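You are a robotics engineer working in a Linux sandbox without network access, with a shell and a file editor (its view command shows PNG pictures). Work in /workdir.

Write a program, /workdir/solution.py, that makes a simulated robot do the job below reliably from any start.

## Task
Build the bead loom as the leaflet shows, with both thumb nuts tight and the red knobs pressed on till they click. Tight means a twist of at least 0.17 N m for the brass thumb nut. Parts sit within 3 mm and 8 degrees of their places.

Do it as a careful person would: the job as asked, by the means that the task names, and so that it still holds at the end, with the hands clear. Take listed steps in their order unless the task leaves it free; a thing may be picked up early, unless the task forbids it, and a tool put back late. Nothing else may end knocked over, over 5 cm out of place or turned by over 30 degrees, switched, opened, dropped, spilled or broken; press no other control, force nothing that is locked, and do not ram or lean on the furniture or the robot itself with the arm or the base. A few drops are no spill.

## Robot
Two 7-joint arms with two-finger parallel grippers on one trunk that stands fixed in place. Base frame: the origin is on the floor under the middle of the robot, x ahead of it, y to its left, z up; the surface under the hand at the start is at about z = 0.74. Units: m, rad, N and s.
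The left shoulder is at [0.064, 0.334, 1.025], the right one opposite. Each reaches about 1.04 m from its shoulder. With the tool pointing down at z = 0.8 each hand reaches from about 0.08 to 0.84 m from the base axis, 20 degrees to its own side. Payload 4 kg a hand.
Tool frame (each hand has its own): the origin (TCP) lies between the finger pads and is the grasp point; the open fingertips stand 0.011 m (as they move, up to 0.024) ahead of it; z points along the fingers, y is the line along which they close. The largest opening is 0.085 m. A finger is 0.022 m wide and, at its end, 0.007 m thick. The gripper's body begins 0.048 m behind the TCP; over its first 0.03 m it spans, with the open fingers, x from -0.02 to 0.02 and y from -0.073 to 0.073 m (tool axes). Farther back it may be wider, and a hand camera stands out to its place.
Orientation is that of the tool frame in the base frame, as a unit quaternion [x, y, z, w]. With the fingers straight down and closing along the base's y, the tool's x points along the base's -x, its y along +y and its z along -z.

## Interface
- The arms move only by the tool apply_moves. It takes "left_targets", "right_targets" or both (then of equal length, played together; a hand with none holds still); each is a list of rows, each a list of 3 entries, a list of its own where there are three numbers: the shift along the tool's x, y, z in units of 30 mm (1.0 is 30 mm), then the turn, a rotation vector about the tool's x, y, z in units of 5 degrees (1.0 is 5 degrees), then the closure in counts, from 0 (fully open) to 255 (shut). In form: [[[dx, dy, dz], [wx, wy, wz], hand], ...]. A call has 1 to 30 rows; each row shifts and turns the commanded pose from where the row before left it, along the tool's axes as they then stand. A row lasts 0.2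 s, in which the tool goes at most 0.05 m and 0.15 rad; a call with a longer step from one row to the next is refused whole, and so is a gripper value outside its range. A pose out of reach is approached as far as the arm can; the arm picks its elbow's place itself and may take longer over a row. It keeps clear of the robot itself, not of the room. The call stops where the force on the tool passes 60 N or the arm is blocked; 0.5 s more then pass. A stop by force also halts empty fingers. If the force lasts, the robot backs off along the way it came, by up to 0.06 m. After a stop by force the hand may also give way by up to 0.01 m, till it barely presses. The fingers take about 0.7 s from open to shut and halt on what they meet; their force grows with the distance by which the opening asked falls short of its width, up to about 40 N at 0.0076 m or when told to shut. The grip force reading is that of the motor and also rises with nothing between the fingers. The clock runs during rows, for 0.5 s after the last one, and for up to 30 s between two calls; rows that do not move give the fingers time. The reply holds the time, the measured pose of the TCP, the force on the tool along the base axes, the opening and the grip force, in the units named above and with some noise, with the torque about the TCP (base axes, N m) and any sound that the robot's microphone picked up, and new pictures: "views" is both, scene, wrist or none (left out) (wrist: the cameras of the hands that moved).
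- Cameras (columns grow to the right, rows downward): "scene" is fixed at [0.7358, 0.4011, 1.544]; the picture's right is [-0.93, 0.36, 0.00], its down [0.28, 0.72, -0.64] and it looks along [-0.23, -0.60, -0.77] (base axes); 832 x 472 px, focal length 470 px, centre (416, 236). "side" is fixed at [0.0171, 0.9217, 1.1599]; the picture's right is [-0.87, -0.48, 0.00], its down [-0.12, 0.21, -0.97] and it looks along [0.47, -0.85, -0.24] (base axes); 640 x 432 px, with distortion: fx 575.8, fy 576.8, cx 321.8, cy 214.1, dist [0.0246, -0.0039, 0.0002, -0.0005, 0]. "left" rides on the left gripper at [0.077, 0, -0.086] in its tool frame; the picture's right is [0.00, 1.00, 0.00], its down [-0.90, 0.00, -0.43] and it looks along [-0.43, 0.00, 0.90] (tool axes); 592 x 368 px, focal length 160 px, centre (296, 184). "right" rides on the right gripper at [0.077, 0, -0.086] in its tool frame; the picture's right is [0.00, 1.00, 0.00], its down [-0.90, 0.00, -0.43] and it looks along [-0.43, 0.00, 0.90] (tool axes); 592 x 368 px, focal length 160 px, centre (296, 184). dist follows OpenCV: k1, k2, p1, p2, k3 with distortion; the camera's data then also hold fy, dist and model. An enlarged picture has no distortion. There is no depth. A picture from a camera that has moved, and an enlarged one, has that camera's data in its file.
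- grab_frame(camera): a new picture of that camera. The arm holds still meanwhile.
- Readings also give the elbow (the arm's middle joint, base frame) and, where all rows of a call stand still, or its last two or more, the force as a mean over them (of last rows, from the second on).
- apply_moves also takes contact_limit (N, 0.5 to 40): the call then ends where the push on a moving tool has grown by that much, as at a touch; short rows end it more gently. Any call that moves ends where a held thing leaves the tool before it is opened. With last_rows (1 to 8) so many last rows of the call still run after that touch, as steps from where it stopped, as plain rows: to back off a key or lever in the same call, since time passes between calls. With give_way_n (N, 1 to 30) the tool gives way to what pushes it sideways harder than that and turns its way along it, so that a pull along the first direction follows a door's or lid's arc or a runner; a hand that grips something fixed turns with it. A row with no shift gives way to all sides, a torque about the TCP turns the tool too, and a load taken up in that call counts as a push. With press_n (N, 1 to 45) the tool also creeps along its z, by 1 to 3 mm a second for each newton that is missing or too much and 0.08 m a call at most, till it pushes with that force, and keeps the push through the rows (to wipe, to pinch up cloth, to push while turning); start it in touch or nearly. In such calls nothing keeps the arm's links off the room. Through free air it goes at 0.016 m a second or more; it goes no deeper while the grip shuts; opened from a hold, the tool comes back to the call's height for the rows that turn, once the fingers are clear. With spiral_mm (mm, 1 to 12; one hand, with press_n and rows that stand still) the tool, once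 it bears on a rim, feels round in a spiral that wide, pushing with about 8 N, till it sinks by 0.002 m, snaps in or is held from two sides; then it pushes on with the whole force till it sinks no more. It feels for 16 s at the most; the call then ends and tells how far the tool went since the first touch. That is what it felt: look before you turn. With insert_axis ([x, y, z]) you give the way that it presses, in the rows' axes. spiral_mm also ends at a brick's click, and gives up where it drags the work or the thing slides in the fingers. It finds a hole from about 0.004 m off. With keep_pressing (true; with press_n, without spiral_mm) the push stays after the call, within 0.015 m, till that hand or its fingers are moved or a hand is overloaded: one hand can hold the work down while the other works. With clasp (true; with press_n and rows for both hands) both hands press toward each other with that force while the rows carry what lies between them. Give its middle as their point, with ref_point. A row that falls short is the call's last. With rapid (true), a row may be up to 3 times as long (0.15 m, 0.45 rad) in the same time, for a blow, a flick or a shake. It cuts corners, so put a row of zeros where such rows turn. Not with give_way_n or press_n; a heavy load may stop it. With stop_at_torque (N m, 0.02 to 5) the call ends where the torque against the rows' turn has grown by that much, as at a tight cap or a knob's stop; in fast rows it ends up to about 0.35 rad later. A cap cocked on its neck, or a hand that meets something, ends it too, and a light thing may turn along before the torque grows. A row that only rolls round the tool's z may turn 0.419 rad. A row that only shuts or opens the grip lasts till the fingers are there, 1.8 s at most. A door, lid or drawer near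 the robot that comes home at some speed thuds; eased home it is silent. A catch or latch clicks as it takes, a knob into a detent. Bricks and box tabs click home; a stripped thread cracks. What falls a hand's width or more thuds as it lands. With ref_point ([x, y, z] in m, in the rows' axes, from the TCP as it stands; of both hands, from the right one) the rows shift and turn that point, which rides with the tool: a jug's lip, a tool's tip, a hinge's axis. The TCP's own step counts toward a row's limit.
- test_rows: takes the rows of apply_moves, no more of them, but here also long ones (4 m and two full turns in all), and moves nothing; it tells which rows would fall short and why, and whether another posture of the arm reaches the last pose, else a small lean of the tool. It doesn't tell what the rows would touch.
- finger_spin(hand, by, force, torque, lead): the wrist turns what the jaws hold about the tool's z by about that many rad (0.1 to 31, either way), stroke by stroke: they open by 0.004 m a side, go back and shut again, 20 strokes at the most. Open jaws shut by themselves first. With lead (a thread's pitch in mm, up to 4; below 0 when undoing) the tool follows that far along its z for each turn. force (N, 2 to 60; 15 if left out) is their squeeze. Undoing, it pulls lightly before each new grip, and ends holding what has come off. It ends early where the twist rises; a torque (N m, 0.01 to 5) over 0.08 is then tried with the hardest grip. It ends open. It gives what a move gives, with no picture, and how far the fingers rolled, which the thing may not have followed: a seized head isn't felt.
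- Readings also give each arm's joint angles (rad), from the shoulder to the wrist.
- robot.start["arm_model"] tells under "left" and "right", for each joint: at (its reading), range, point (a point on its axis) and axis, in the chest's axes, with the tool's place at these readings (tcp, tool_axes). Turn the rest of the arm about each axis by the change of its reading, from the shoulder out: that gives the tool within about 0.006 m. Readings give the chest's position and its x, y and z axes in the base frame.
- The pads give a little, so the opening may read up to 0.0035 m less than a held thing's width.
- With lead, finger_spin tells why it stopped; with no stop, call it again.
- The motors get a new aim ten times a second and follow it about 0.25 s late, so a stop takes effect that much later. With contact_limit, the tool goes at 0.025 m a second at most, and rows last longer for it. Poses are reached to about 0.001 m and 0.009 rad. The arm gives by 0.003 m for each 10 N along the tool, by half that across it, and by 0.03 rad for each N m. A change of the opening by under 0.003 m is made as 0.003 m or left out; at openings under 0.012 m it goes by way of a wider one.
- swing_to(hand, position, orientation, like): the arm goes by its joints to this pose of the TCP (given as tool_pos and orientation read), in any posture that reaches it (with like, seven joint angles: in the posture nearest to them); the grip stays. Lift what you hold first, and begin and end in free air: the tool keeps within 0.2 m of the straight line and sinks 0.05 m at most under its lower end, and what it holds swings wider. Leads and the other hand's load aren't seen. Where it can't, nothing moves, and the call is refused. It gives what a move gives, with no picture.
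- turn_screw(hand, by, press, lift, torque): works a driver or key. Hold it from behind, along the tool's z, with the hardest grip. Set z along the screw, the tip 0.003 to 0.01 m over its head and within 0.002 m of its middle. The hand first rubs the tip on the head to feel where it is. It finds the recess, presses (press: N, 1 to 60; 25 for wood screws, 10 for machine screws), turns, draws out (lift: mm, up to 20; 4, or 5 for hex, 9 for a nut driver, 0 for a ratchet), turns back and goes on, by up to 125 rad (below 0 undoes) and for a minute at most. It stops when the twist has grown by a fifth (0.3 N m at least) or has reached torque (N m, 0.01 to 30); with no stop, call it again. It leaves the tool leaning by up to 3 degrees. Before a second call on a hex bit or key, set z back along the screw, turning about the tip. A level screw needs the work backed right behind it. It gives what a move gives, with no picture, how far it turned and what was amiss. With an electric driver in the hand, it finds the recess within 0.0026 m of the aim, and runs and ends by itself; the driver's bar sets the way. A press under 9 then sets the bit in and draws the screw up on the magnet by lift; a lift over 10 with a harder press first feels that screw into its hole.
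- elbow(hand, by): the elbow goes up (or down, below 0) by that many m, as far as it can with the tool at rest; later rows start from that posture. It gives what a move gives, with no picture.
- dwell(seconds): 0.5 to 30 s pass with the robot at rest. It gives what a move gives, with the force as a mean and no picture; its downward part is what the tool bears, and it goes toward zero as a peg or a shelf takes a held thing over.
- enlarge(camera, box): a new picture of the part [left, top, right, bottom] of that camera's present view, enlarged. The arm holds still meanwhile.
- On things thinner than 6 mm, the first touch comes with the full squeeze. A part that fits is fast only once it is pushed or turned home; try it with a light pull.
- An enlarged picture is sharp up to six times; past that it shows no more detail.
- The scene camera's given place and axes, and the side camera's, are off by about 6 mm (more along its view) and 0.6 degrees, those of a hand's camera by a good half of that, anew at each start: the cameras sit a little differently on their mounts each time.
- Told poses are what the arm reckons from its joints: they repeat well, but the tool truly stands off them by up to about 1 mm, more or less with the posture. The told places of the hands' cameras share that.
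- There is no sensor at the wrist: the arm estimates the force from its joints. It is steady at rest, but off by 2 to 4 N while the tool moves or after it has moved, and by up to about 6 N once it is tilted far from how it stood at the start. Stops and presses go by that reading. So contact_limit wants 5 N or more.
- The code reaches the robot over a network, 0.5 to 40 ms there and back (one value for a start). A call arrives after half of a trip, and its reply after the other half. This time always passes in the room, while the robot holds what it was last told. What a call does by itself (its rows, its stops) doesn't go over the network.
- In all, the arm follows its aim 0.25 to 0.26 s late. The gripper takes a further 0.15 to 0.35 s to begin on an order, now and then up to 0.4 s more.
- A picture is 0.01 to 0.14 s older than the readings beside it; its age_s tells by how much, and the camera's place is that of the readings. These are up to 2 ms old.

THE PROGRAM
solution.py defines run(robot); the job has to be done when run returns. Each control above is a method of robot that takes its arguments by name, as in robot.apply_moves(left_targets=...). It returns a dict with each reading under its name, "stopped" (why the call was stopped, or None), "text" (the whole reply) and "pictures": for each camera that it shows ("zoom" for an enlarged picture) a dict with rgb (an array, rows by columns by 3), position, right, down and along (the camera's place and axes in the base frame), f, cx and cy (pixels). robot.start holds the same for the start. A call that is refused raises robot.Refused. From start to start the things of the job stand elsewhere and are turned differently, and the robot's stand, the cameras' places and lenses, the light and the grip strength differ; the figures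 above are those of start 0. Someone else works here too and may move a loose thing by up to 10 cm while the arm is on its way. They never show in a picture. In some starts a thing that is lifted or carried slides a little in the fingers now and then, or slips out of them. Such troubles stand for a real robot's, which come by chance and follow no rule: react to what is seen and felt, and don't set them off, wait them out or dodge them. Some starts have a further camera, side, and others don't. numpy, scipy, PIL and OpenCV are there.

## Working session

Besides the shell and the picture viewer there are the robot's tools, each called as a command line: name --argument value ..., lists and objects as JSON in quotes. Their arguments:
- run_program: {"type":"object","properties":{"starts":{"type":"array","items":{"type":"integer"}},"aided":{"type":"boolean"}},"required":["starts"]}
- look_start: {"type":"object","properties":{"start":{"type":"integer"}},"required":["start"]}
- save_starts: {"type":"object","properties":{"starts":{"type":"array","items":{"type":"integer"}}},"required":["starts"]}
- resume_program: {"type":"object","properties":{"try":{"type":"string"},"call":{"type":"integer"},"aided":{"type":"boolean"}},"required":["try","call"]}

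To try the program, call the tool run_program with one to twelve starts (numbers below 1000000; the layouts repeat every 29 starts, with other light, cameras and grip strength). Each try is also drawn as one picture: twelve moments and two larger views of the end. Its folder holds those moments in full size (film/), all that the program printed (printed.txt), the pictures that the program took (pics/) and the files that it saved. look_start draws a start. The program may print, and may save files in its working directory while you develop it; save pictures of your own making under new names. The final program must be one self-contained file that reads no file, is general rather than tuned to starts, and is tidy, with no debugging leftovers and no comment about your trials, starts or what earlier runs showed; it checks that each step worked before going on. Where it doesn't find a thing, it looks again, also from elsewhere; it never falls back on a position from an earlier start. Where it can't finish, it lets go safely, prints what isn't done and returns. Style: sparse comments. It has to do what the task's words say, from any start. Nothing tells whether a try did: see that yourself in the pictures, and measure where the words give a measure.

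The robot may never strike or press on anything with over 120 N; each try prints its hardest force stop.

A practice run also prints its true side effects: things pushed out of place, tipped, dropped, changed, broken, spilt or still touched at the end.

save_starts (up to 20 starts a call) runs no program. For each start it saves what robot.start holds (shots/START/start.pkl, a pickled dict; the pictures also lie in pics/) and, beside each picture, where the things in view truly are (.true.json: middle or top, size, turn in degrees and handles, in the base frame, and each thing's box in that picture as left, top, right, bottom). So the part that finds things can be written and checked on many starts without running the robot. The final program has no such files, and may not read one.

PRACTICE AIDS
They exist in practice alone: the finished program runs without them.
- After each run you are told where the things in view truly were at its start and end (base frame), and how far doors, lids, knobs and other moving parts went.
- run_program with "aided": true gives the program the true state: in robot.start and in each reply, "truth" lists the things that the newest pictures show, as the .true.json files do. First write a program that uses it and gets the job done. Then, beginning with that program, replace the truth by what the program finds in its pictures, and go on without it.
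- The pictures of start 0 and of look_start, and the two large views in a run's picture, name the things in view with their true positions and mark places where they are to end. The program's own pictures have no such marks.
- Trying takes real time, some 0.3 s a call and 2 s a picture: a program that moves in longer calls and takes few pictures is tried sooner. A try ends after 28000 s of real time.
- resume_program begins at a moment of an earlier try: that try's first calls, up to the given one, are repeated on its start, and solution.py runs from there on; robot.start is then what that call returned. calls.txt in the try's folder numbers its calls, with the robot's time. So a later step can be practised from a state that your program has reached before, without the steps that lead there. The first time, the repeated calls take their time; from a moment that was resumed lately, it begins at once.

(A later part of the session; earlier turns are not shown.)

run_program --starts '[6,13,16,0,1,22,26,8]' --aided true

```text
start 6: the program ran to its end; ended at 346 s after 200 calls; force stops 0; side effects: none; picture: runs/039_start6/film.png
truly, at the start (base frame, m): bolted loom side middle [0.565, -0.298, 0.801], turned -91.0 degrees; plain loom side middle [0.669, -0.293, 0.746], turned -89.0 degrees; oak spacer tube middle [0.707, -0.031, 0.8], turned -67.0 degrees; spring comb middle [0.653, -0.054, 0.8], turned -67.0 degrees; warp roller middle [0.6, -0.076, 0.812], turned -67.0 degrees; black ratchet disc middle [0.403, -0.174, 0.744], turned 73.0 degrees; oak spacer tube middle [0.666, -0.478, 0.8], turned -89.0 degrees; spring comb middle [0.608, -0.479, 0.8], turned -89.0 degrees; warp roller middle [0.55, -0.48, 0.812], turned -89.0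 degrees; black ratchet disc middle [0.736, -0.366, 0.744], turned 174.0 degrees; brass thumb nut middle [0.514, -0.099, 0.745], turned -43.0 degrees; red roller knob middle [0.649, 0.04, 0.75], turned 29.0 degrees; brass thumb nut middle [0.442, -0.249, 0.745], turned 180.0 degrees; red roller knob middle [0.436, -0.578, 0.75], turned 142.0 degrees; gold barrel bead middle [0.554, -0.636, 0.749], turned -110.0 degrees; silver ribbed spacer middle [0.554, -0.68, 0.748], turned -73.0 degrees
truly, at the end (base frame, m): bolted loom side middle [0.565, -0.298, 0.801], turned -91.0 degrees; plain loom side middle [0.669, -0.293, 0.746], turned -89.0 degrees; oak spacer tube middle [0.732, -0.038, 0.804], turned -76.0 degrees; spring comb middle [0.654, -0.053, 0.8], turned -67.0 degrees; warp roller middle [0.6, -0.076, 0.812], turned -67.0 degrees; black ratchet disc middle [0.403, -0.174, 0.744], turned 73.0 degrees; oak spacer tube middle [0.553, -0.26, 0.792], turned -89.0 degrees; spring comb middle [0.608, -0.479, 0.8], turned -89.0 degrees; warp roller middle [0.55, -0.48, 0.812], turned -89.0 degrees; black ratchet disc middle [0.736, -0.366, 0.744], turned 174.0 degrees; brass thumb nut middle [0.514, -0.099, 0.745], turned -43.0 degrees; red roller knob middle [0.649, 0.04, 0.75], turned 29.0 degrees; brass thumb nut middle [0.442, -0.249, 0.745], turned 180.0 degrees; red roller knob middle [0.436, -0.578, 0.75], turned 142.0 degrees; gold barrel bead middle [0.554, -0.636, 0.749], turned -110.0 degrees; silver ribbed spacer middle [0.554, -0.68, 0.748], turned -73.0 degrees
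Stopped: the spacer's place is out of reach. Not done: spacer, comb, comb, roller, roller, plain side, thumb nut, thumb nut, ratchet disc, ratchet disc, knob, knob
real 460 s; ['83:settle:the spacer slipped out of the fingers', '113:line_up:the spacer slipped out of the fingers', "185:placing:the spacer's place is out of reach", "186:placing:the spacer's place is out of reach", "187:placing:the spacer's place is out of reach", "188:placing:the spacer's place is out of reach", "189:placing:the spacer's place is out of reach", "190:placing:the spacer's place is out of reach", "191:placing:the spacer's place is out of reach", "192:placing:the spacer's place is out of reach"]

start 13: the program ran to its end; ended at 1818 s after 1115 calls; force stops 0; side effects: none; picture: runs/039_start13/film.png
truly, at the start (base frame, m): bolted loom side middle [0.434, -0.179, 0.801], turned -33.0 degrees; plain loom side middle [0.66, -0.179, 0.746], turned -90.0 degrees; oak spacer tube middle [0.639, 0.06, 0.8], turned -104.0 degrees; spring comb middle [0.583, 0.074, 0.8], turned -104.0 degrees; warp roller middle [0.527, 0.089, 0.812], turned -104.0 degrees; black ratchet disc middle [0.467, -0.043, 0.744], turned -155.0 degrees; oak spacer tube middle [0.699, -0.373, 0.8], turned -95.0 degrees; spring comb middle [0.641, -0.368, 0.8], turned -95.0 degrees; warp roller middle [0.584, -0.362, 0.812], turned -95.0 degrees; black ratchet disc middle [0.546, -0.459, 0.744], turned 110.0 degrees; brass thumb nut middle [0.49, 0.166, 0.745], turned -34.0 degrees; red roller knob middle [0.653, 0.15, 0.75], turned -82.0 degrees; brass thumb nut middle [0.502, -0.38, 0.745], turned -126.0 degrees; red roller knob middle [0.702, -0.43, 0.75], turned -107.0 degrees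; crystal barrel middle [0.554, -0.624, 0.754], turned -77.0 degrees; silver ribbed spacer middle [0.554, -0.58, 0.748], turned -73.0 degrees
truly, at the end (base frame, m): bolted loom side middle [0.445, -0.198, 0.801], turned -38.0 degrees; plain loom side middle [0.445, -0.198, 0.838], turned 142.0 degrees; oak spacer tube middle [0.467, -0.23, 0.792], turned -108.0 degrees; spring comb middle [0.511, -0.233, 0.792], turned -113.0 degrees; warp roller middle [0.527, -0.269, 0.804], turned 158.0 degrees; black ratchet disc middle [0.356, -0.134, 0.848], turned -158.0 degrees; oak spacer tube middle [0.408, -0.183, 0.792], turned -100.0 degrees; spring comb middle [0.395, -0.14, 0.792], turned -143.0 degrees; warp roller middle [0.356, -0.134, 0.804], turned -97.0 degrees; black ratchet disc middle [0.527, -0.269, 0.848], turned 130.0 degrees; brass thumb nut middle [0.467, -0.231, 0.849], turned -63.0 degrees; red roller knob middle [0.527, -0.269, 0.864], turned 96.0 degrees; brass thumb nut middle [0.407, -0.184, 0.849], turned -152.0 degrees; red roller knob middle [0.356, -0.134, 0.864], turned -59.0 degrees; white pot lid middle [0.397, 0.445, 0.745], turned -90.0 degrees; teal cord reel middle [0.487, 0.42, 0.757], turned -90.0 degrees
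real 2686 s; ['276:line_up:the plain side slipped out of the fingers', '816:settle:the knob slipped out of the fingers', '855:line_up:the knob slipped out of the fingers', '967:put_on:the knob does not go home', '986:measure_loom:the plain side is not where it was', '1021:put_on:the knob does not go home', '1051:press_on:the knob is not where it was']

start 16: the program ran to its end; ended at 2015 s after 1232 calls; force stops 0; side effects: none; picture: runs/039_start16/film.png
truly, at the start (base frame, m): bolted loom side middle [0.467, -0.136, 0.801], turned -107.0 degrees; plain loom side middle [0.611, -0.191, 0.746], turned 105.0 degrees; oak spacer tube middle [0.661, 0.054, 0.8], turned -98.0 degrees; spring comb middle [0.604, 0.062, 0.8], turned -98.0 degrees; warp roller middle [0.546, 0.07, 0.812], turned -98.0 degrees; black ratchet disc middle [0.757, 0.123, 0.744], turned 54.0 degrees; oak spacer tube middle [0.685, -0.424, 0.8], turned -106.0 degrees; spring comb middle [0.629, -0.408, 0.8], turned -106.0 degrees; warp roller middle [0.573, -0.392, 0.812], turned -106.0 degrees; black ratchet disc middle [0.726, -0.501, 0.744], turned 3.0 degrees; brass thumb nut middle [0.714, 0.179, 0.745], turned 58.0 degrees; red roller knob middle [0.359, -0.048, 0.75], turned 137.0 degrees; brass thumb nut middle [0.484, -0.339, 0.745], turned -160.0 degrees; red roller knob middle [0.729, -0.265, 0.75], turned -91.0 degrees; crystal barrel middle [0.554, -0.624, 0.754], turned -77.0 degrees; silver ribbed spacer middle [0.554, -0.58, 0.748], turned -73.0 degrees
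truly, at the end (base frame, m): bolted loom side middle [0.462, -0.132, 0.801], turned -114.0 degrees; plain loom side middle [0.462, -0.132, 0.838], turned -114.0 degrees; oak spacer tube middle [0.435, -0.162, 0.792], turned -104.0 degrees; spring comb middle [0.444, -0.205, 0.792], turned -164.0 degrees; warp roller middle [0.412, -0.229, 0.804], turned 149.0 degrees; black ratchet disc middle [0.413, -0.229, 0.848], turned 65.0 degrees; oak spacer tube middle [0.467, -0.092, 0.792], turned -119.0 degrees; spring comb middle [0.506, -0.07, 0.792], turned -97.0 degrees; warp roller middle [0.502, -0.03, 0.804], turned -27.0 degrees; black ratchet disc middle [0.502, -0.03, 0.848], turned 16.0 degrees; brass thumb nut middle [0.435, -0.161, 0.849], turned 37.0 degrees; red roller knob middle [0.412, -0.229, 0.864], turned 133.0 degrees; brass thumb nut middle [0.467, -0.092, 0.849], turned -176.0 degrees; red roller knob middle [0.502, -0.03, 0.864], turned -87.0 degrees; white pot lid middle [0.397, 0.445, 0.745], turned -90.0 degrees; teal cord reel middle [0.487, 0.42, 0.757], turned -90.0 degrees
real 2792 s; ['200:line_up:the roller slipped out of the fingers', '229:line_up:the roller slipped out of the fingers', '322:line_up:the plain side slipped out of the fingers', '391:line_up:the thumb nut slipped out of the fingers', '475:measure_loom:the plain side is not where it was', '676:inspect:the thumb nut is not where it was', '696:inspect:the thumb nut is not where it was', '716:inspect:the thumb nut is not where it was', '744:pick:the thumb nut slipped out of the fingers', '1048:line_up:the knob slipped out of the fingers']

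start 0: the program ran to its end; ended at 1036 s after 517 calls; force stops 0; side effects: none; picture: runs/039_start0/film.png
truly, at the start (base frame, m): bolted loom side middle [0.448, -0.181, 0.801], turned -22.0 degrees; plain loom side middle [0.693, -0.151, 0.746], turned -87.0 degrees; oak spacer tube middle [0.607, -0.013, 0.8], turned -80.0 degrees; spring comb middle [0.55, -0.023, 0.8], turned -80.0 degrees; warp roller middle [0.493, -0.033, 0.812], turned -80.0 degrees; black ratchet disc middle [0.685, 0.111, 0.744], turned -73.0 degrees; oak spacer tube middle [0.632, -0.416, 0.8], turned -94.0 degrees; spring comb middle [0.574, -0.412, 0.8], turned -94.0 degrees; warp roller middle [0.516, -0.408, 0.812], turned -94.0 degrees; black ratchet disc middle [0.615, -0.209, 0.744], turned -19.0 degrees; brass thumb nut middle [0.368, 0.098, 0.745], turned 139.0 degrees; red roller knob middle [0.809, 0.093, 0.75], turned 109.0 degrees; brass thumb nut middle [0.615, -0.34, 0.745], turned 101.0 degrees; red roller knob middle [0.509, -0.332, 0.75], turned -153.0 degrees; oak parts rack middle [0.55, -0.023, 0.758], turned -80.0 degrees; gold barrel bead middle [0.554, -0.536, 0.749], turned -110.0 degrees
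truly, at the end (base frame, m): bolted loom side middle [0.445, -0.176, 0.801], turned -22.0 degrees; plain loom side middle [0.418, -0.262, 0.746], turned -14.0 degrees; oak spacer tube middle [0.476, -0.201, 0.792], turned -54.0 degrees; spring comb middle [0.519, -0.247, 0.759], turned 4.0 degrees; warp roller middle [0.544, -0.222, 0.804], turned -160.0 degrees; black ratchet disc middle [0.685, 0.111, 0.744], turned -73.0 degrees; oak spacer tube middle [0.405, -0.173, 0.792], turned -84.0 degrees; spring comb middle [0.346, -0.209, 0.747], turned -104.0 degrees; warp roller middle [0.342, -0.14, 0.804], turned -98.0 degrees; black ratchet disc middle [0.615, -0.209, 0.744], turned -19.0 degrees; brass thumb nut middle [0.368, 0.098, 0.745], turned 139.0 degrees; red roller knob middle [0.809, 0.093, 0.75], turned 109.0 degrees; brass thumb nut middle [0.615, -0.34, 0.745], turned 101.0 degrees; red roller knob middle [0.509, -0.332, 0.75], turned -153.0 degrees; white pot lid middle [0.397, 0.445, 0.745], turned -90.0 degrees; teal cord reel middle [0.487, 0.42, 0.757], turned -90.0 degrees
Stopped: the comb cannot be picked up. Not done: comb, plain side, thumb nut, thumb nut, ratchet disc, ratchet disc, knob, knob
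real 1422 s; ['67:line_up:the spacer slipped out of the fingers', '286:line_up:the plain side slipped out of the fingers', '325:review:a comb has left its hole', '326:fetch:the comb cannot be picked up', '343:fetch:the comb cannot be picked up', '363:fetch:the comb cannot be picked up', '388:fetch:the comb cannot be picked up', '413:fetch:the comb cannot be picked up', '438:fetch:the comb cannot be picked up', '463:fetch:the comb cannot be picked up', '488:fetch:the comb cannot be picked up', '513:fetch:the comb cannot be picked up']

start 1: the program ran to its end; ended at 1031 s after 509 calls; force stops 0; side effects: none; picture: runs/039_start1/film.png
truly, at the start (base frame, m): bolted loom side middle [0.572, -0.172, 0.801], turned -96.0 degrees; plain loom side middle [0.668, -0.179, 0.746], turned -91.0 degrees; oak spacer tube middle [0.622, 0.048, 0.8], turned -74.0 degrees; spring comb middle [0.566, 0.032, 0.8], turned -74.0 degrees; warp roller middle [0.51, 0.016, 0.812], turned -74.0 degrees; black ratchet disc middle [0.395, 0.094, 0.744], turned -131.0 degrees; oak spacer tube middle [0.677, -0.39, 0.8], turned -92.0 degrees; spring comb middle [0.619, -0.388, 0.8], turned -92.0 degrees; warp roller middle [0.561, -0.385, 0.812], turned -92.0 degrees; black ratchet disc middle [0.377, -0.263, 0.744], turned 119.0 degrees; brass thumb nut middle [0.669, 0.15, 0.745], turned -174.0 degrees; red roller knob middle [0.744, 0.098, 0.75], turned 146.0 degrees; brass thumb nut middle [0.762, -0.419, 0.745], turned 132.0 degrees; red roller knob middle [0.455, -0.225, 0.75], turned 46.0 degrees; oak parts rack middle [0.566, 0.032, 0.758], turned -74.0 degrees; gold barrel bead middle [0.554, -0.536, 0.749], turned -110.0 degrees
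truly, at the end (base frame, m): bolted loom side middle [0.573, -0.172, 0.801], turned -96.0 degrees; plain loom side middle [0.668, -0.179, 0.746], turned -91.0 degrees; oak spacer tube middle [0.556, -0.209, 0.792], turned -74.0 degrees; spring comb middle [0.594, -0.099, 0.792], turned -77.0 degrees; warp roller middle [0.51, 0.016, 0.812], turned -74.0 degrees; black ratchet disc middle [0.395, 0.094, 0.744], turned -131.0 degrees; oak spacer tube middle [0.565, -0.132, 0.792], turned -92.0 degrees; spring comb middle [0.665, -0.239, 0.759], turned -69.0 degrees; warp roller middle [0.561, -0.389, 0.812], turned -93.0 degrees; black ratchet disc middle [0.377, -0.263, 0.744], turned 119.0 degrees; brass thumb nut middle [0.669, 0.15, 0.745], turned -174.0 degrees; red roller knob middle [0.744, 0.098, 0.75], turned 146.0 degrees; brass thumb nut middle [0.762, -0.419, 0.745], turned 132.0 degrees; red roller knob middle [0.455, -0.225, 0.75], turned 46.0 degrees; oak parts rack middle [0.618, -0.394, 0.758], turned -94.0 degrees; white pot lid middle [0.397, 0.445, 0.745], turned -90.0 degrees
RuntimeError: abort
real 1483 s; ['142:line_up:the comb slipped out of the fingers', '251:line_up:the comb slipped out of the fingers', '337:find:the comb was not found', '423:find:the comb was not found', '509:find:the comb was not found']

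start 22: the program ran to its end; ended at 3547 s after 1480 calls; force stops 0; side effects: none; picture: runs/039_start22/film.png
truly, at the start (base frame, m): bolted loom side middle [0.476, -0.138, 0.801], turned -76.0 degrees; plain loom side middle [0.72, -0.172, 0.746], turned 97.0 degrees; oak spacer tube middle [0.722, 0.01, 0.8], turned -90.0 degrees; spring comb middle [0.664, 0.011, 0.8], turned -90.0 degrees; warp roller middle [0.606, 0.011, 0.812], turned -90.0 degrees; black ratchet disc middle [0.494, 0.118, 0.744], turned 10.0 degrees; oak spacer tube middle [0.59, -0.388, 0.8], turned -106.0 degrees; spring comb middle [0.534, -0.373, 0.8], turned -106.0 degrees; warp roller middle [0.478, -0.357, 0.812], turned -106.0 degrees; black ratchet disc middle [0.661, -0.401, 0.744], turned 92.0 degrees; brass thumb nut middle [0.607, 0.142, 0.745], turned 132.0 degrees; red roller knob middle [0.671, 0.101, 0.75], turned -170.0 degrees; brass thumb nut middle [0.627, -0.149, 0.745], turned 94.0 degrees; red roller knob middle [0.817, -0.412, 0.75], turned -36.0 degrees; teal cord reel middle [0.487, 0.42, 0.757], turned -90.0 degrees; white pot lid middle [0.397, 0.445, 0.745], turned -90.0 degrees
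truly, at the end (base frame, m): bolted loom side middle [0.476, -0.138, 0.801], turned -76.0 degrees; plain loom side middle [0.72, -0.172, 0.746], turned 97.0 degrees; oak spacer tube middle [0.57, -0.08, 0.749], turned -143.0 degrees; spring comb middle [0.664, 0.011, 0.8], turned -90.0 degrees; warp roller middle [0.606, 0.011, 0.812], turned -90.0 degrees; black ratchet disc middle [0.494, 0.118, 0.744], turned 10.0 degrees; oak spacer tube middle [0.456, -0.104, 0.792], turned -103.0 degrees; spring comb middle [0.534, -0.373, 0.8], turned -106.0 degrees; warp roller middle [0.478, -0.357, 0.812], turned -106.0 degrees; black ratchet disc middle [0.661, -0.401, 0.744], turned 92.0 degrees; brass thumb nut middle [0.607, 0.142, 0.745], turned 132.0 degrees; red roller knob middle [0.667, 0.106, 0.75], turned -171.0 degrees; brass thumb nut middle [0.627, -0.149, 0.745], turned 94.0 degrees; red roller knob middle [0.817, -0.412, 0.75], turned -36.0 degrees; white pot lid middle [0.397, 0.445, 0.745], turned -90.0 degrees; teal cord reel middle [0.487, 0.42, 0.757], turned -90.0 degrees
Stopped: the spacer cannot be picked up. Not done: spacer, comb, comb, roller, roller, plain side, thumb nut, thumb nut, ratchet disc, ratchet disc, knob, knob
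real 3593 s; ['100:line_up:the spacer slipped out of the fingers', '130:set_down:the spacer slipped out of the fingers', '342:fetch:the spacer cannot be picked up', '548:fetch:the spacer cannot be picked up', '760:fetch:the spacer cannot be picked up', '973:fetch:the spacer cannot be picked up', '1067:set_down:the spacer slipped out of the fingers', '1273:fetch:the spacer cannot be picked up', '1477:fetch:the spacer cannot be picked up']

start 26: the program ran to its end; ended at 1782 s after 1076 calls; force stops 0; side effects: none; picture: runs/039_start26/film.png
truly, at the start (base frame, m): bolted loom side middle [0.628, -0.175, 0.801], turned -88.0 degrees; plain loom side middle [0.718, -0.172, 0.746], turned -86.0 degrees; oak spacer tube middle [0.73, 0.028, 0.8], turned -102.0 degrees; spring comb middle [0.673, 0.04, 0.8], turned -102.0 degrees; warp roller middle [0.616, 0.052, 0.812], turned -102.0 degrees; black ratchet disc middle [0.532, -0.016, 0.744], turned -117.0 degrees; oak spacer tube middle [0.718, -0.357, 0.8], turned -81.0 degrees; spring comb middle [0.661, -0.365, 0.8], turned -81.0 degrees; warp roller middle [0.604, -0.374, 0.812], turned -81.0 degrees; black ratchet disc middle [0.434, -0.4, 0.744], turned -91.0 degrees; brass thumb nut middle [0.468, 0.021, 0.745], turned -12.0 degrees; red roller knob middle [0.463, 0.164, 0.75], turned 68.0 degrees; brass thumb nut middle [0.489, -0.211, 0.745], turned 13.0 degrees; red roller knob middle [0.48, -0.158, 0.75], turned 79.0 degrees; gold barrel bead middle [0.604, -0.536, 0.749], turned -110.0 degrees; silver ribbed spacer middle [0.604, -0.58, 0.748], turned -73.0 degrees
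truly, at the end (base frame, m): bolted loom side middle [0.619, -0.178, 0.801], turned -96.0 degrees; plain loom side middle [0.619, -0.177, 0.838], turned -95.0 degrees; oak spacer tube middle [0.603, -0.213, 0.792], turned -113.0 degrees; spring comb middle [0.626, -0.252, 0.792], turned -151.0 degrees; warp roller middle [0.625, -0.068, 0.804], turned -46.0 degrees; black ratchet disc middle [0.604, -0.285, 0.848], turned -105.0 degrees; oak spacer tube middle [0.611, -0.138, 0.792], turned -82.0 degrees; spring comb middle [0.641, -0.105, 0.792], turned -57.0 degrees; warp roller middle [0.604, -0.285, 0.804], turned 4.0 degrees; black ratchet disc middle [0.625, -0.068, 0.848], turned -53.0 degrees; brass thumb nut middle [0.611, -0.139, 0.849], turned -38.0 degrees; red roller knob middle [0.625, -0.068, 0.864], turned 67.0 degrees; brass thumb nut middle [0.603, -0.214, 0.849], turned -23.0 degrees; red roller knob middle [0.604, -0.285, 0.864], turned 109.0 degrees; white pot lid middle [0.447, 0.445, 0.745], turned -90.0 degrees; teal cord reel middle [0.537, 0.42, 0.757], turned -90.0 degrees
real 2495 s; ['135:line_up:the comb slipped out of the fingers', '254:line_up:the roller slipped out of the fingers', '607:line_up:the thumb nut slipped out of the fingers', '868:line_up:the ratchet disc slipped out of the fingers', '966:line_up:the knob slipped out of the fingers']

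start 8: the program ran to its end; ended at 1445 s after 954 calls; force stops 0; side effects: none; picture: runs/039_start8/film.png
truly, at the start (base frame, m): bolted loom side middle [0.504, -0.288, 0.801], turned -106.0 degrees; plain loom side middle [0.714, -0.293, 0.746], turned 96.0 degrees; oak spacer tube middle [0.673, -0.022, 0.8], turned -88.0 degrees; spring comb middle [0.615, -0.024, 0.8], turned -88.0 degrees; warp roller middle [0.557, -0.026, 0.812], turned -88.0 degrees; black ratchet disc middle [0.632, -0.206, 0.744], turned -68.0 degrees; oak spacer tube middle [0.735, -0.493, 0.8], turned -92.0 degrees; spring comb middle [0.677, -0.491, 0.8], turned -92.0 degrees; warp roller middle [0.619, -0.49, 0.812], turned -92.0 degrees; black ratchet disc middle [0.513, -0.559, 0.744], turned 26.0 degrees; brass thumb nut middle [0.792, -0.039, 0.745], turned 120.0 degrees; red roller knob middle [0.558, -0.092, 0.75], turned 153.0 degrees; brass thumb nut middle [0.61, -0.396, 0.745], turned 160.0 degrees; red roller knob middle [0.606, -0.27, 0.75], turned 33.0 degrees; teal cord reel middle [0.537, 0.32, 0.757], turned -90.0 degrees; white pot lid middle [0.447, 0.345, 0.745], turned -90.0 degrees
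truly, at the end (base frame, m): bolted loom side middle [0.501, -0.286, 0.801], turned -111.0 degrees; plain loom side middle [0.501, -0.286, 0.838], turned -111.0 degrees; oak spacer tube middle [0.504, -0.246, 0.792], turned -84.0 degrees; spring comb middle [0.487, -0.36, 0.792], turned -163.0 degrees; warp roller middle [0.457, -0.386, 0.804], turned -92.0 degrees; black ratchet disc middle [0.458, -0.386, 0.848], turned -88.0 degrees; oak spacer tube middle [0.476, -0.317, 0.792], turned -94.0 degrees; spring comb middle [0.541, -0.222, 0.792], turned -69.0 degrees; warp roller middle [0.535, -0.182, 0.804], turned -147.0 degrees; black ratchet disc middle [0.535, -0.182, 0.848], turned 49.0 degrees; brass thumb nut middle [0.476, -0.317, 0.849], turned -156.0 degrees; red roller knob middle [0.457, -0.386, 0.864], turned 137.0 degrees; brass thumb nut middle [0.503, -0.246, 0.849], turned 137.0 degrees; red roller knob middle [0.535, -0.182, 0.864], turned 31.0 degrees; white pot lid middle [0.447, 0.345, 0.745], turned -90.0 degrees; gold barrel bead middle [0.604, -0.636, 0.749], turned -110.0 degrees
real 2068 s; ['277:line_up:the plain side slipped out of the fingers', '552:line_up:the thumb nut slipped out of the fingers', '808:pick:the ratchet disc slipped out of the fingers', '887:settle:the knob slipped out of the fingers']
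```

```bash
cd /workdir && cat mk.sh && wc -l src/* && cat dev/t.py && ls runs | tail -20
```

```text
#!/bin/bash
cd /workdir
cat src/[a-y]_*.py > solution.py
if [ "$1" != final ]; then cat dev/harness.py $1 >> solution.py; fi
python3 -m py_compile solution.py
  103 src/a_head.py
   66 src/b_shot.py
  203 src/c_survey.py
  220 src/d_fit.py
  229 src/e_arm.py
  152 src/f_parts.py
  366 src/g_bench.py
  239 src/h_hands.py
  342 src/i_build.py
 1920 total
_DROP.update(spacer=.5, comb=.5, roller=.5, plain=.4, nut=.5, disc=.5, knob=.5)
036_start11
036_start12
036_start13
036_start14
036_start15
036_start16
036_start24
036_start25
036_start3
036_start6
037_start16
038_start16
039_start0
039_start1
039_start13
039_start16
039_start22
039_start26
039_start6
039_start8
```

```bash
cd /workdir && cp -r src src_v5 && cat src/h_hands.py
```

```text
# ---------------------------------------------------------------- picking up and putting down

Grasp = collections.namedtuple("Grasp", "cost heading lean along play room")
# Taken with such a lean, a part can be tipped a quarter turn without the hand meeting the table.
RIGHTING = (0.85, 0.95)


def grasp_pose(thing, heading, lean=0.0, along=0.0):
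    if thing.body.slabs or thing.lying:
        heading += wrap(2 * (yaw_of(thing.level_frame()) - heading)) / 2
    R, tip = attitude(heading, lean), fingertip(thing.width)
    if thing.lying:
        low = carry(thing.pose, UP * max(thing.grip + along, 0.011)) - UP * min(thing.width / 2 - 1.5 * MM, 0.009)
    elif thing.kind in RACK_PLACES:
        return frame(carry(thing.pose, UP * (thing.grip + 0.012)) - R[:, 2] * (tip - 0.012), R)
    else:
        low = thing.middle + along * thing.pose[:3, 0] + UP * (thing.grip - thing.height / 2)
    offset = R @ (-np.clip(0.015 * lean, -0.009, 0.009), 0, tip)
    lowest = min((R @ (x, 0, tip))[2] for x in (-0.011, 0.011))
    return frame((*(low - offset)[:2], low[2] - lowest), R)


def squared(held):
    """A part's pose in the tool frame, once the pads have centred it."""
    return frame(held[:3, 3] * (1, 0, 1), swung(held[:3, :3], held[:3, 2] * (1, 0, 1)))


class Hands(Seeker):
    def grasps(self, arm, thing, leans, relief):
        """The grasps that are in reach and have room. The more room and the less lean, the lower the cost."""
        headings = HEADINGS
        if thing.body.slabs or thing.lying:
            headings = yaw_of(thing.level_frame()) + np.array([np.pi] if leans is RIGHTING else [np.pi, 0])
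        alongs = span(0.03, 0.015) if thing.body.slabs else (0,)
        if thing.lying and thing.kind in RACK_PLACES:
            alongs = np.arange(0 if leans is RIGHTING else -0.045, 0.02, 0.005)
        hands = {play: hand_points(thing.width + play) for play in (0.014, 0.007)[:1 + arm.calibrated]}
        for heading, lean, along in itertools.product(headings, leans, alongs):
            T = grasp_pose(thing, heading, lean, along)
            if arm.reaches(T) and arm.reaches(shifted(T, UP * 0.025)):
                strain = 5 * abs(lean) + 80 * abs(along) + 0.15 * arm.twist(T) ** 2 + 20 * abs(T[:, 1] @ thing.pose[:, 2])
                for play, points in hands.items():
                    room = relief.room(carry(T, points))
                    if room:
                        yield Grasp(0.02 / room + 0.02 / play + strain, heading, lean, along, play, room)

    def useful_grasp(self, thing, relief):
        """The right hand's best grasp for taking the thing to the loom or for standing it up, or None."""
        arm, most = self.right, 0.75 if thing.kind in RACK_PLACES else 0.125 if thing.body.slabs else 0.375
        grasps = self.grasps(arm, thing, span(most, 0.125) if thing.upright else RIGHTING, relief)
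        if thing.body.slabs:
            onto_loom = self.loom.pose @ seat(thing.kind, 0) @ frame(UP * 0.044) @ inv(thing.pose)
            grasps = [grasp for grasp in grasps if arm.reaches(onto_loom @ grasp_pose(thing, *grasp[1:4]))]
        return min(grasps, default=None)

    def any_grasps(self, thing):
        """(arm, grasp) for both hands. The map draws the scenery a little too wide, so at need it is trimmed."""
        for trim in range(3):
            relief = self.relief(thing.underside, thing, trim)
            options = [(arm, grasp) for arm in (self.right, self.left)
                       for grasp in self.grasps(arm, thing, np.arange(-0.7, 0.95, 0.1), relief)]
            if options:
                break
        return options

    def pick(self, arm, thing, grasp):
        def pose(above=0.0):
            return shifted(grasp_pose(thing, *grasp[1:4]), UP * above)

        clear = thing.height - thing.grip + 0.012 if thing.upright else 0.04
        self.travel(arm, pose(max(clear + 0.02, OVER_ALL + 0.02 - pose()[2, 3])))
        if arm.calibrated:
            arm.jaws(OPEN)
            self.inspect(thing.rack or thing, 10)
        arm.jaws(thing.width + grasp.play)
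        if arm.go(pose(clear), 0.02, rest=2, **({"contact_limit": 12} if grasp.room < 0.01 else {})):
            if arm.calibrated:
                self.inspect(thing, 3, 0.35)
            arm.follow(arm.line(pose(clear + 0.005), pose(), 0.004), contact_limit=10)
        short = arm.at[2] - pose()[2, 3] + 1.5 * MM if arm.stopped else 0
        if short > 4 * MM:
            raise Lost(thing)
        arm.settle(pose(short), np.zeros((1, 3)), 0.6 * MM)
        arm.jaws(0)
        if abs(arm.width - thing.width) > 0.004:
            arm.jaws(max(arm.width, thing.width) + grasp.play)
            raise Lost(thing)
        arm.load, thing.in_hand, thing.rack = thing, squared(inv(arm.pose) @ thing.pose), None
        arm.lift(0.025, 0.005)

    def let_go(self, arm):
        thing = arm.load
        arm.load = thing.in_hand = None
        arm.unload()
        arm.jaws(thing.width + 0.01)
        arm.lift(max(thing.height - thing.grip + 0.02, 0.05), 0.012)

    def set_down(self, arm, pose):
        """Lowers the held thing till it, or a fingertip, touches down, and lets go."""
        thing = arm.load
        T = pose @ inv(thing.in_hand)
        self.travel(arm, shifted(T, UP * 0.025))
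        sunk = self.level + MM - carry(T, hand_blocks(thing.width)[0])[:, 2].min()
        if not arm.go(shifted(T, UP * max(0, sunk)), 0.002, contact_limit=10):
            arm.lift(MM)
        thing.pose = pose
        self.let_go(arm)

    def free_spots(self, thing):
        """Places on the bare table in easy reach of the right hand, the roomy and near ones first."""
        room = ndimage.distance_transform_edt(self.heights(thing) == 0) * CELL
        away = norm(GRID_XY - self.right.shoulder[:2], axis=-1)
        cost = norm(GRID_XY - thing.middle[:2], axis=-1) - 8 * np.minimum(room, thing.length / 2 + 0.04)
        free = (self.bare & (room > thing.width / 2 + 0.012) & (away > 0.33) & (away < self.right.reach - 0.04))[::8, ::8]
        return GRID_XY[::8, ::8][free][np.argsort(cost[::8, ::8][free])]

    def landings(self, arm, thing, grasp, tip):
        """(cost, pose) of ways to put the thing down, tipped by that angle, so that the right hand can use it."""
        held = squared(inv(grasp_pose(thing, *grasp[1:4])) @ thing.pose)
        relief = self.relief(TABLE, thing)
        points = np.concatenate([hand_points(thing.width + 0.014), filled(thing.corners(held), 0.008)])
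        for spot in self.free_spots(thing):
            for swing in sorted(span(2.1, 0.35), key=abs):
                R = attitude(arm.bearing(spot) + swing, grasp.lean + tip) @ held[:3, :3]
                level = R[:, 2] * ((0, 0, 1) if abs(R[2, 2]) > 0.7 else (1, 1, 0))
                there = resting(thing.kind, np.append(spot, self.level), swung(R, level))
                T = there.pose @ inv(held)
                if arm.reaches(T) and arm.reaches(shifted(T, UP * 0.025)) and relief.room(carry(T, points)) >= 0.01:
                    onward = self.useful_grasp(there, relief)
                    if onward:
                        yield onward.cost + 0.02 / relief.room(carry(T, points)), there.pose
                        break

    def ferry(self, thing, options, tip=0.0):
        """Moves an awkwardly placed part with one of these (arm, grasp)."""
        for arm, grasp in sorted(options, key=lambda o: o[1].cost + 1.5 * (o[0] is self.left))[:40:4]:
            places = list(itertools.islice(self.landings(arm, thing, grasp, tip), 6))
            if places:
                break
        else:
            return False
        if not arm.calibrated:
            before = thing.middle
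            self.find(thing)
            if norm(thing.middle - before) > 0.015:
                return True
        self.pick(arm, thing, grasp)
        self.set_down(arm, min(places, key=lambda place: round(place[0], 1))[1])
        if not thing.upright:
            self.find(thing)
        return True

    def fingertips_on(self, point, leans=(0,)):
        """The pose with the most room in which the shut right fingers touch the point from above."""
        arm, points = self.right, hand_points(0)
        relief, options = self.relief(point[2]), []
        for heading, lean in itertools.product(HEADINGS, leans):
            T = frame(point, attitude(heading, lean)) @ frame((0.011 * np.sign(lean), 0, -fingertip(0)))
            room = relief.room(carry(T, points))
            if room and arm.reaches(T):
                options.append((0.02 / room + 5 * abs(lean) + 0.15 * arm.twist(T) ** 2, T))
        if not options:
            raise Trouble("the fingertips have no room")
        return min(options, key=lambda o: o[0])[1]

    def drag(self, board):
        """Slides a board over the table with the fingertips, to the nearest place where it can be taken."""
        arm, taken, relief = self.right, self.heights(board) > 0, self.relief(TABLE, board)
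        for length, angle in itertools.product(np.arange(0.025, 0.16, 0.015), (0, 0.5, -0.5, 1, -1, 1.57, -1.57, 3.14)):
            way = -length * attitude(arm.bearing(board.middle) + angle)[:, 0]
            stages = [Thing(board.kind, shifted(board.pose, t * way)) for t in (0.35, 0.7, 1)]
            if not any(taken[stage.footprint() < 0.002].any() for stage in stages) and all(
                    self.useful_grasp(stage, relief) for stage in stages[1:]):
                break
        else:
            return False
        T = self.fingertips_on(carry(board.pose, UP * board.height), np.arange(0, 0.7, 0.1))
        self.travel(arm, shifted(T, UP * 0.14))
        self.inspect(board, 10)
        arm.jaws(0)
        arm.go(shifted(T, UP * 0.006), 0.02)
        if not arm.press(10, 0.012):
            raise Lost(board)
        arm.go(shifted(arm.aim, way), 0.004)
        arm.lift(0.04, 0.006)
        self.note(board, shifted(board.pose, way))
        self.find(board)
        return True

    def holds(self, spot):
        """(cost, end, pose) of the left hand's grips on an axle that leave the right hand room at the spot."""
        arm, points = self.left, hand_points(0.008)
        leftward = np.cross(UP, attitude(self.right.bearing(spot))[:, 0])
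        for end in ENDS:
            axle = Thing("axle", self.loom.pose @ seat("disc", end))
            for grasp in self.grasps(arm, axle, span(1.05, 0.15), self.relief(TABLE, self.seated("roller", end))):
                T = grasp_pose(axle, *grasp[1:4])
                P = carry(T, points) - spot
                apart, aside = norm(P[P[:, 2] > 0.06, :2], axis=1).min(), (arm.shoulder + arm.to_wrist(T) - spot) @ leftward
                if apart > 0.085 and aside > 0.14 and arm.reaches(shifted(T, UP * 0.15)):
                    strain = (arm.wrist(T) - (0, 0.9, 0)) ** 2 @ (0.7, 4, 0.5)
                    yield strain - 150 * min(apart, 0.12) - 30 * min(aside, 0.25), end, T

    def hold_loom(self, spot):
        arm = self.left
        _, end, T = min(self.holds(spot), key=lambda hold: hold[0], default=(0, 0, None))
        if not end:
            raise Trouble("the left hand cannot reach the loom")
        arm.closure = 150
        self.travel(arm, shifted(T, UP * 0.05))
        if not arm.go(T, 0.004, contact_limit=12):
            raise Lost(self.top_side())
        arm.jaws(0)
        if abs(arm.width - SIZES["axle"][0]) > 0.004:
            raise Lost(self.top_side())
        self.held_end = end

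    def release_loom(self):
        self.park(self.right)
        self.busy, self.held_end = self.left, 0
        self.left.jaws(0.03)
        self.left.lift(0.05, 0.012)

    def fetch(self, kind):
        """Takes a loose part of this kind into the right hand."""
        for _ in range(6):
            options = [(self.useful_grasp(t, self.relief(t.underside, t)), t) for t in self.loose(kind)]
            grasp, thing = min(options, key=lambda o: o[0].cost if o[0] else np.inf)
            if grasp and (thing.upright or kind in RACK_PLACES):
                return self.pick(self.right, thing, grasp)
            if grasp and self.ferry(thing, [(self.right, grasp)], -np.pi / 2):
                continue
            if thing.body.slabs and self.drag(thing):
                continue
            if thing.rack or not self.ferry(thing, self.any_grasps(thing)):
                break
        raise Lost(thing, "cannot be picked up")
```

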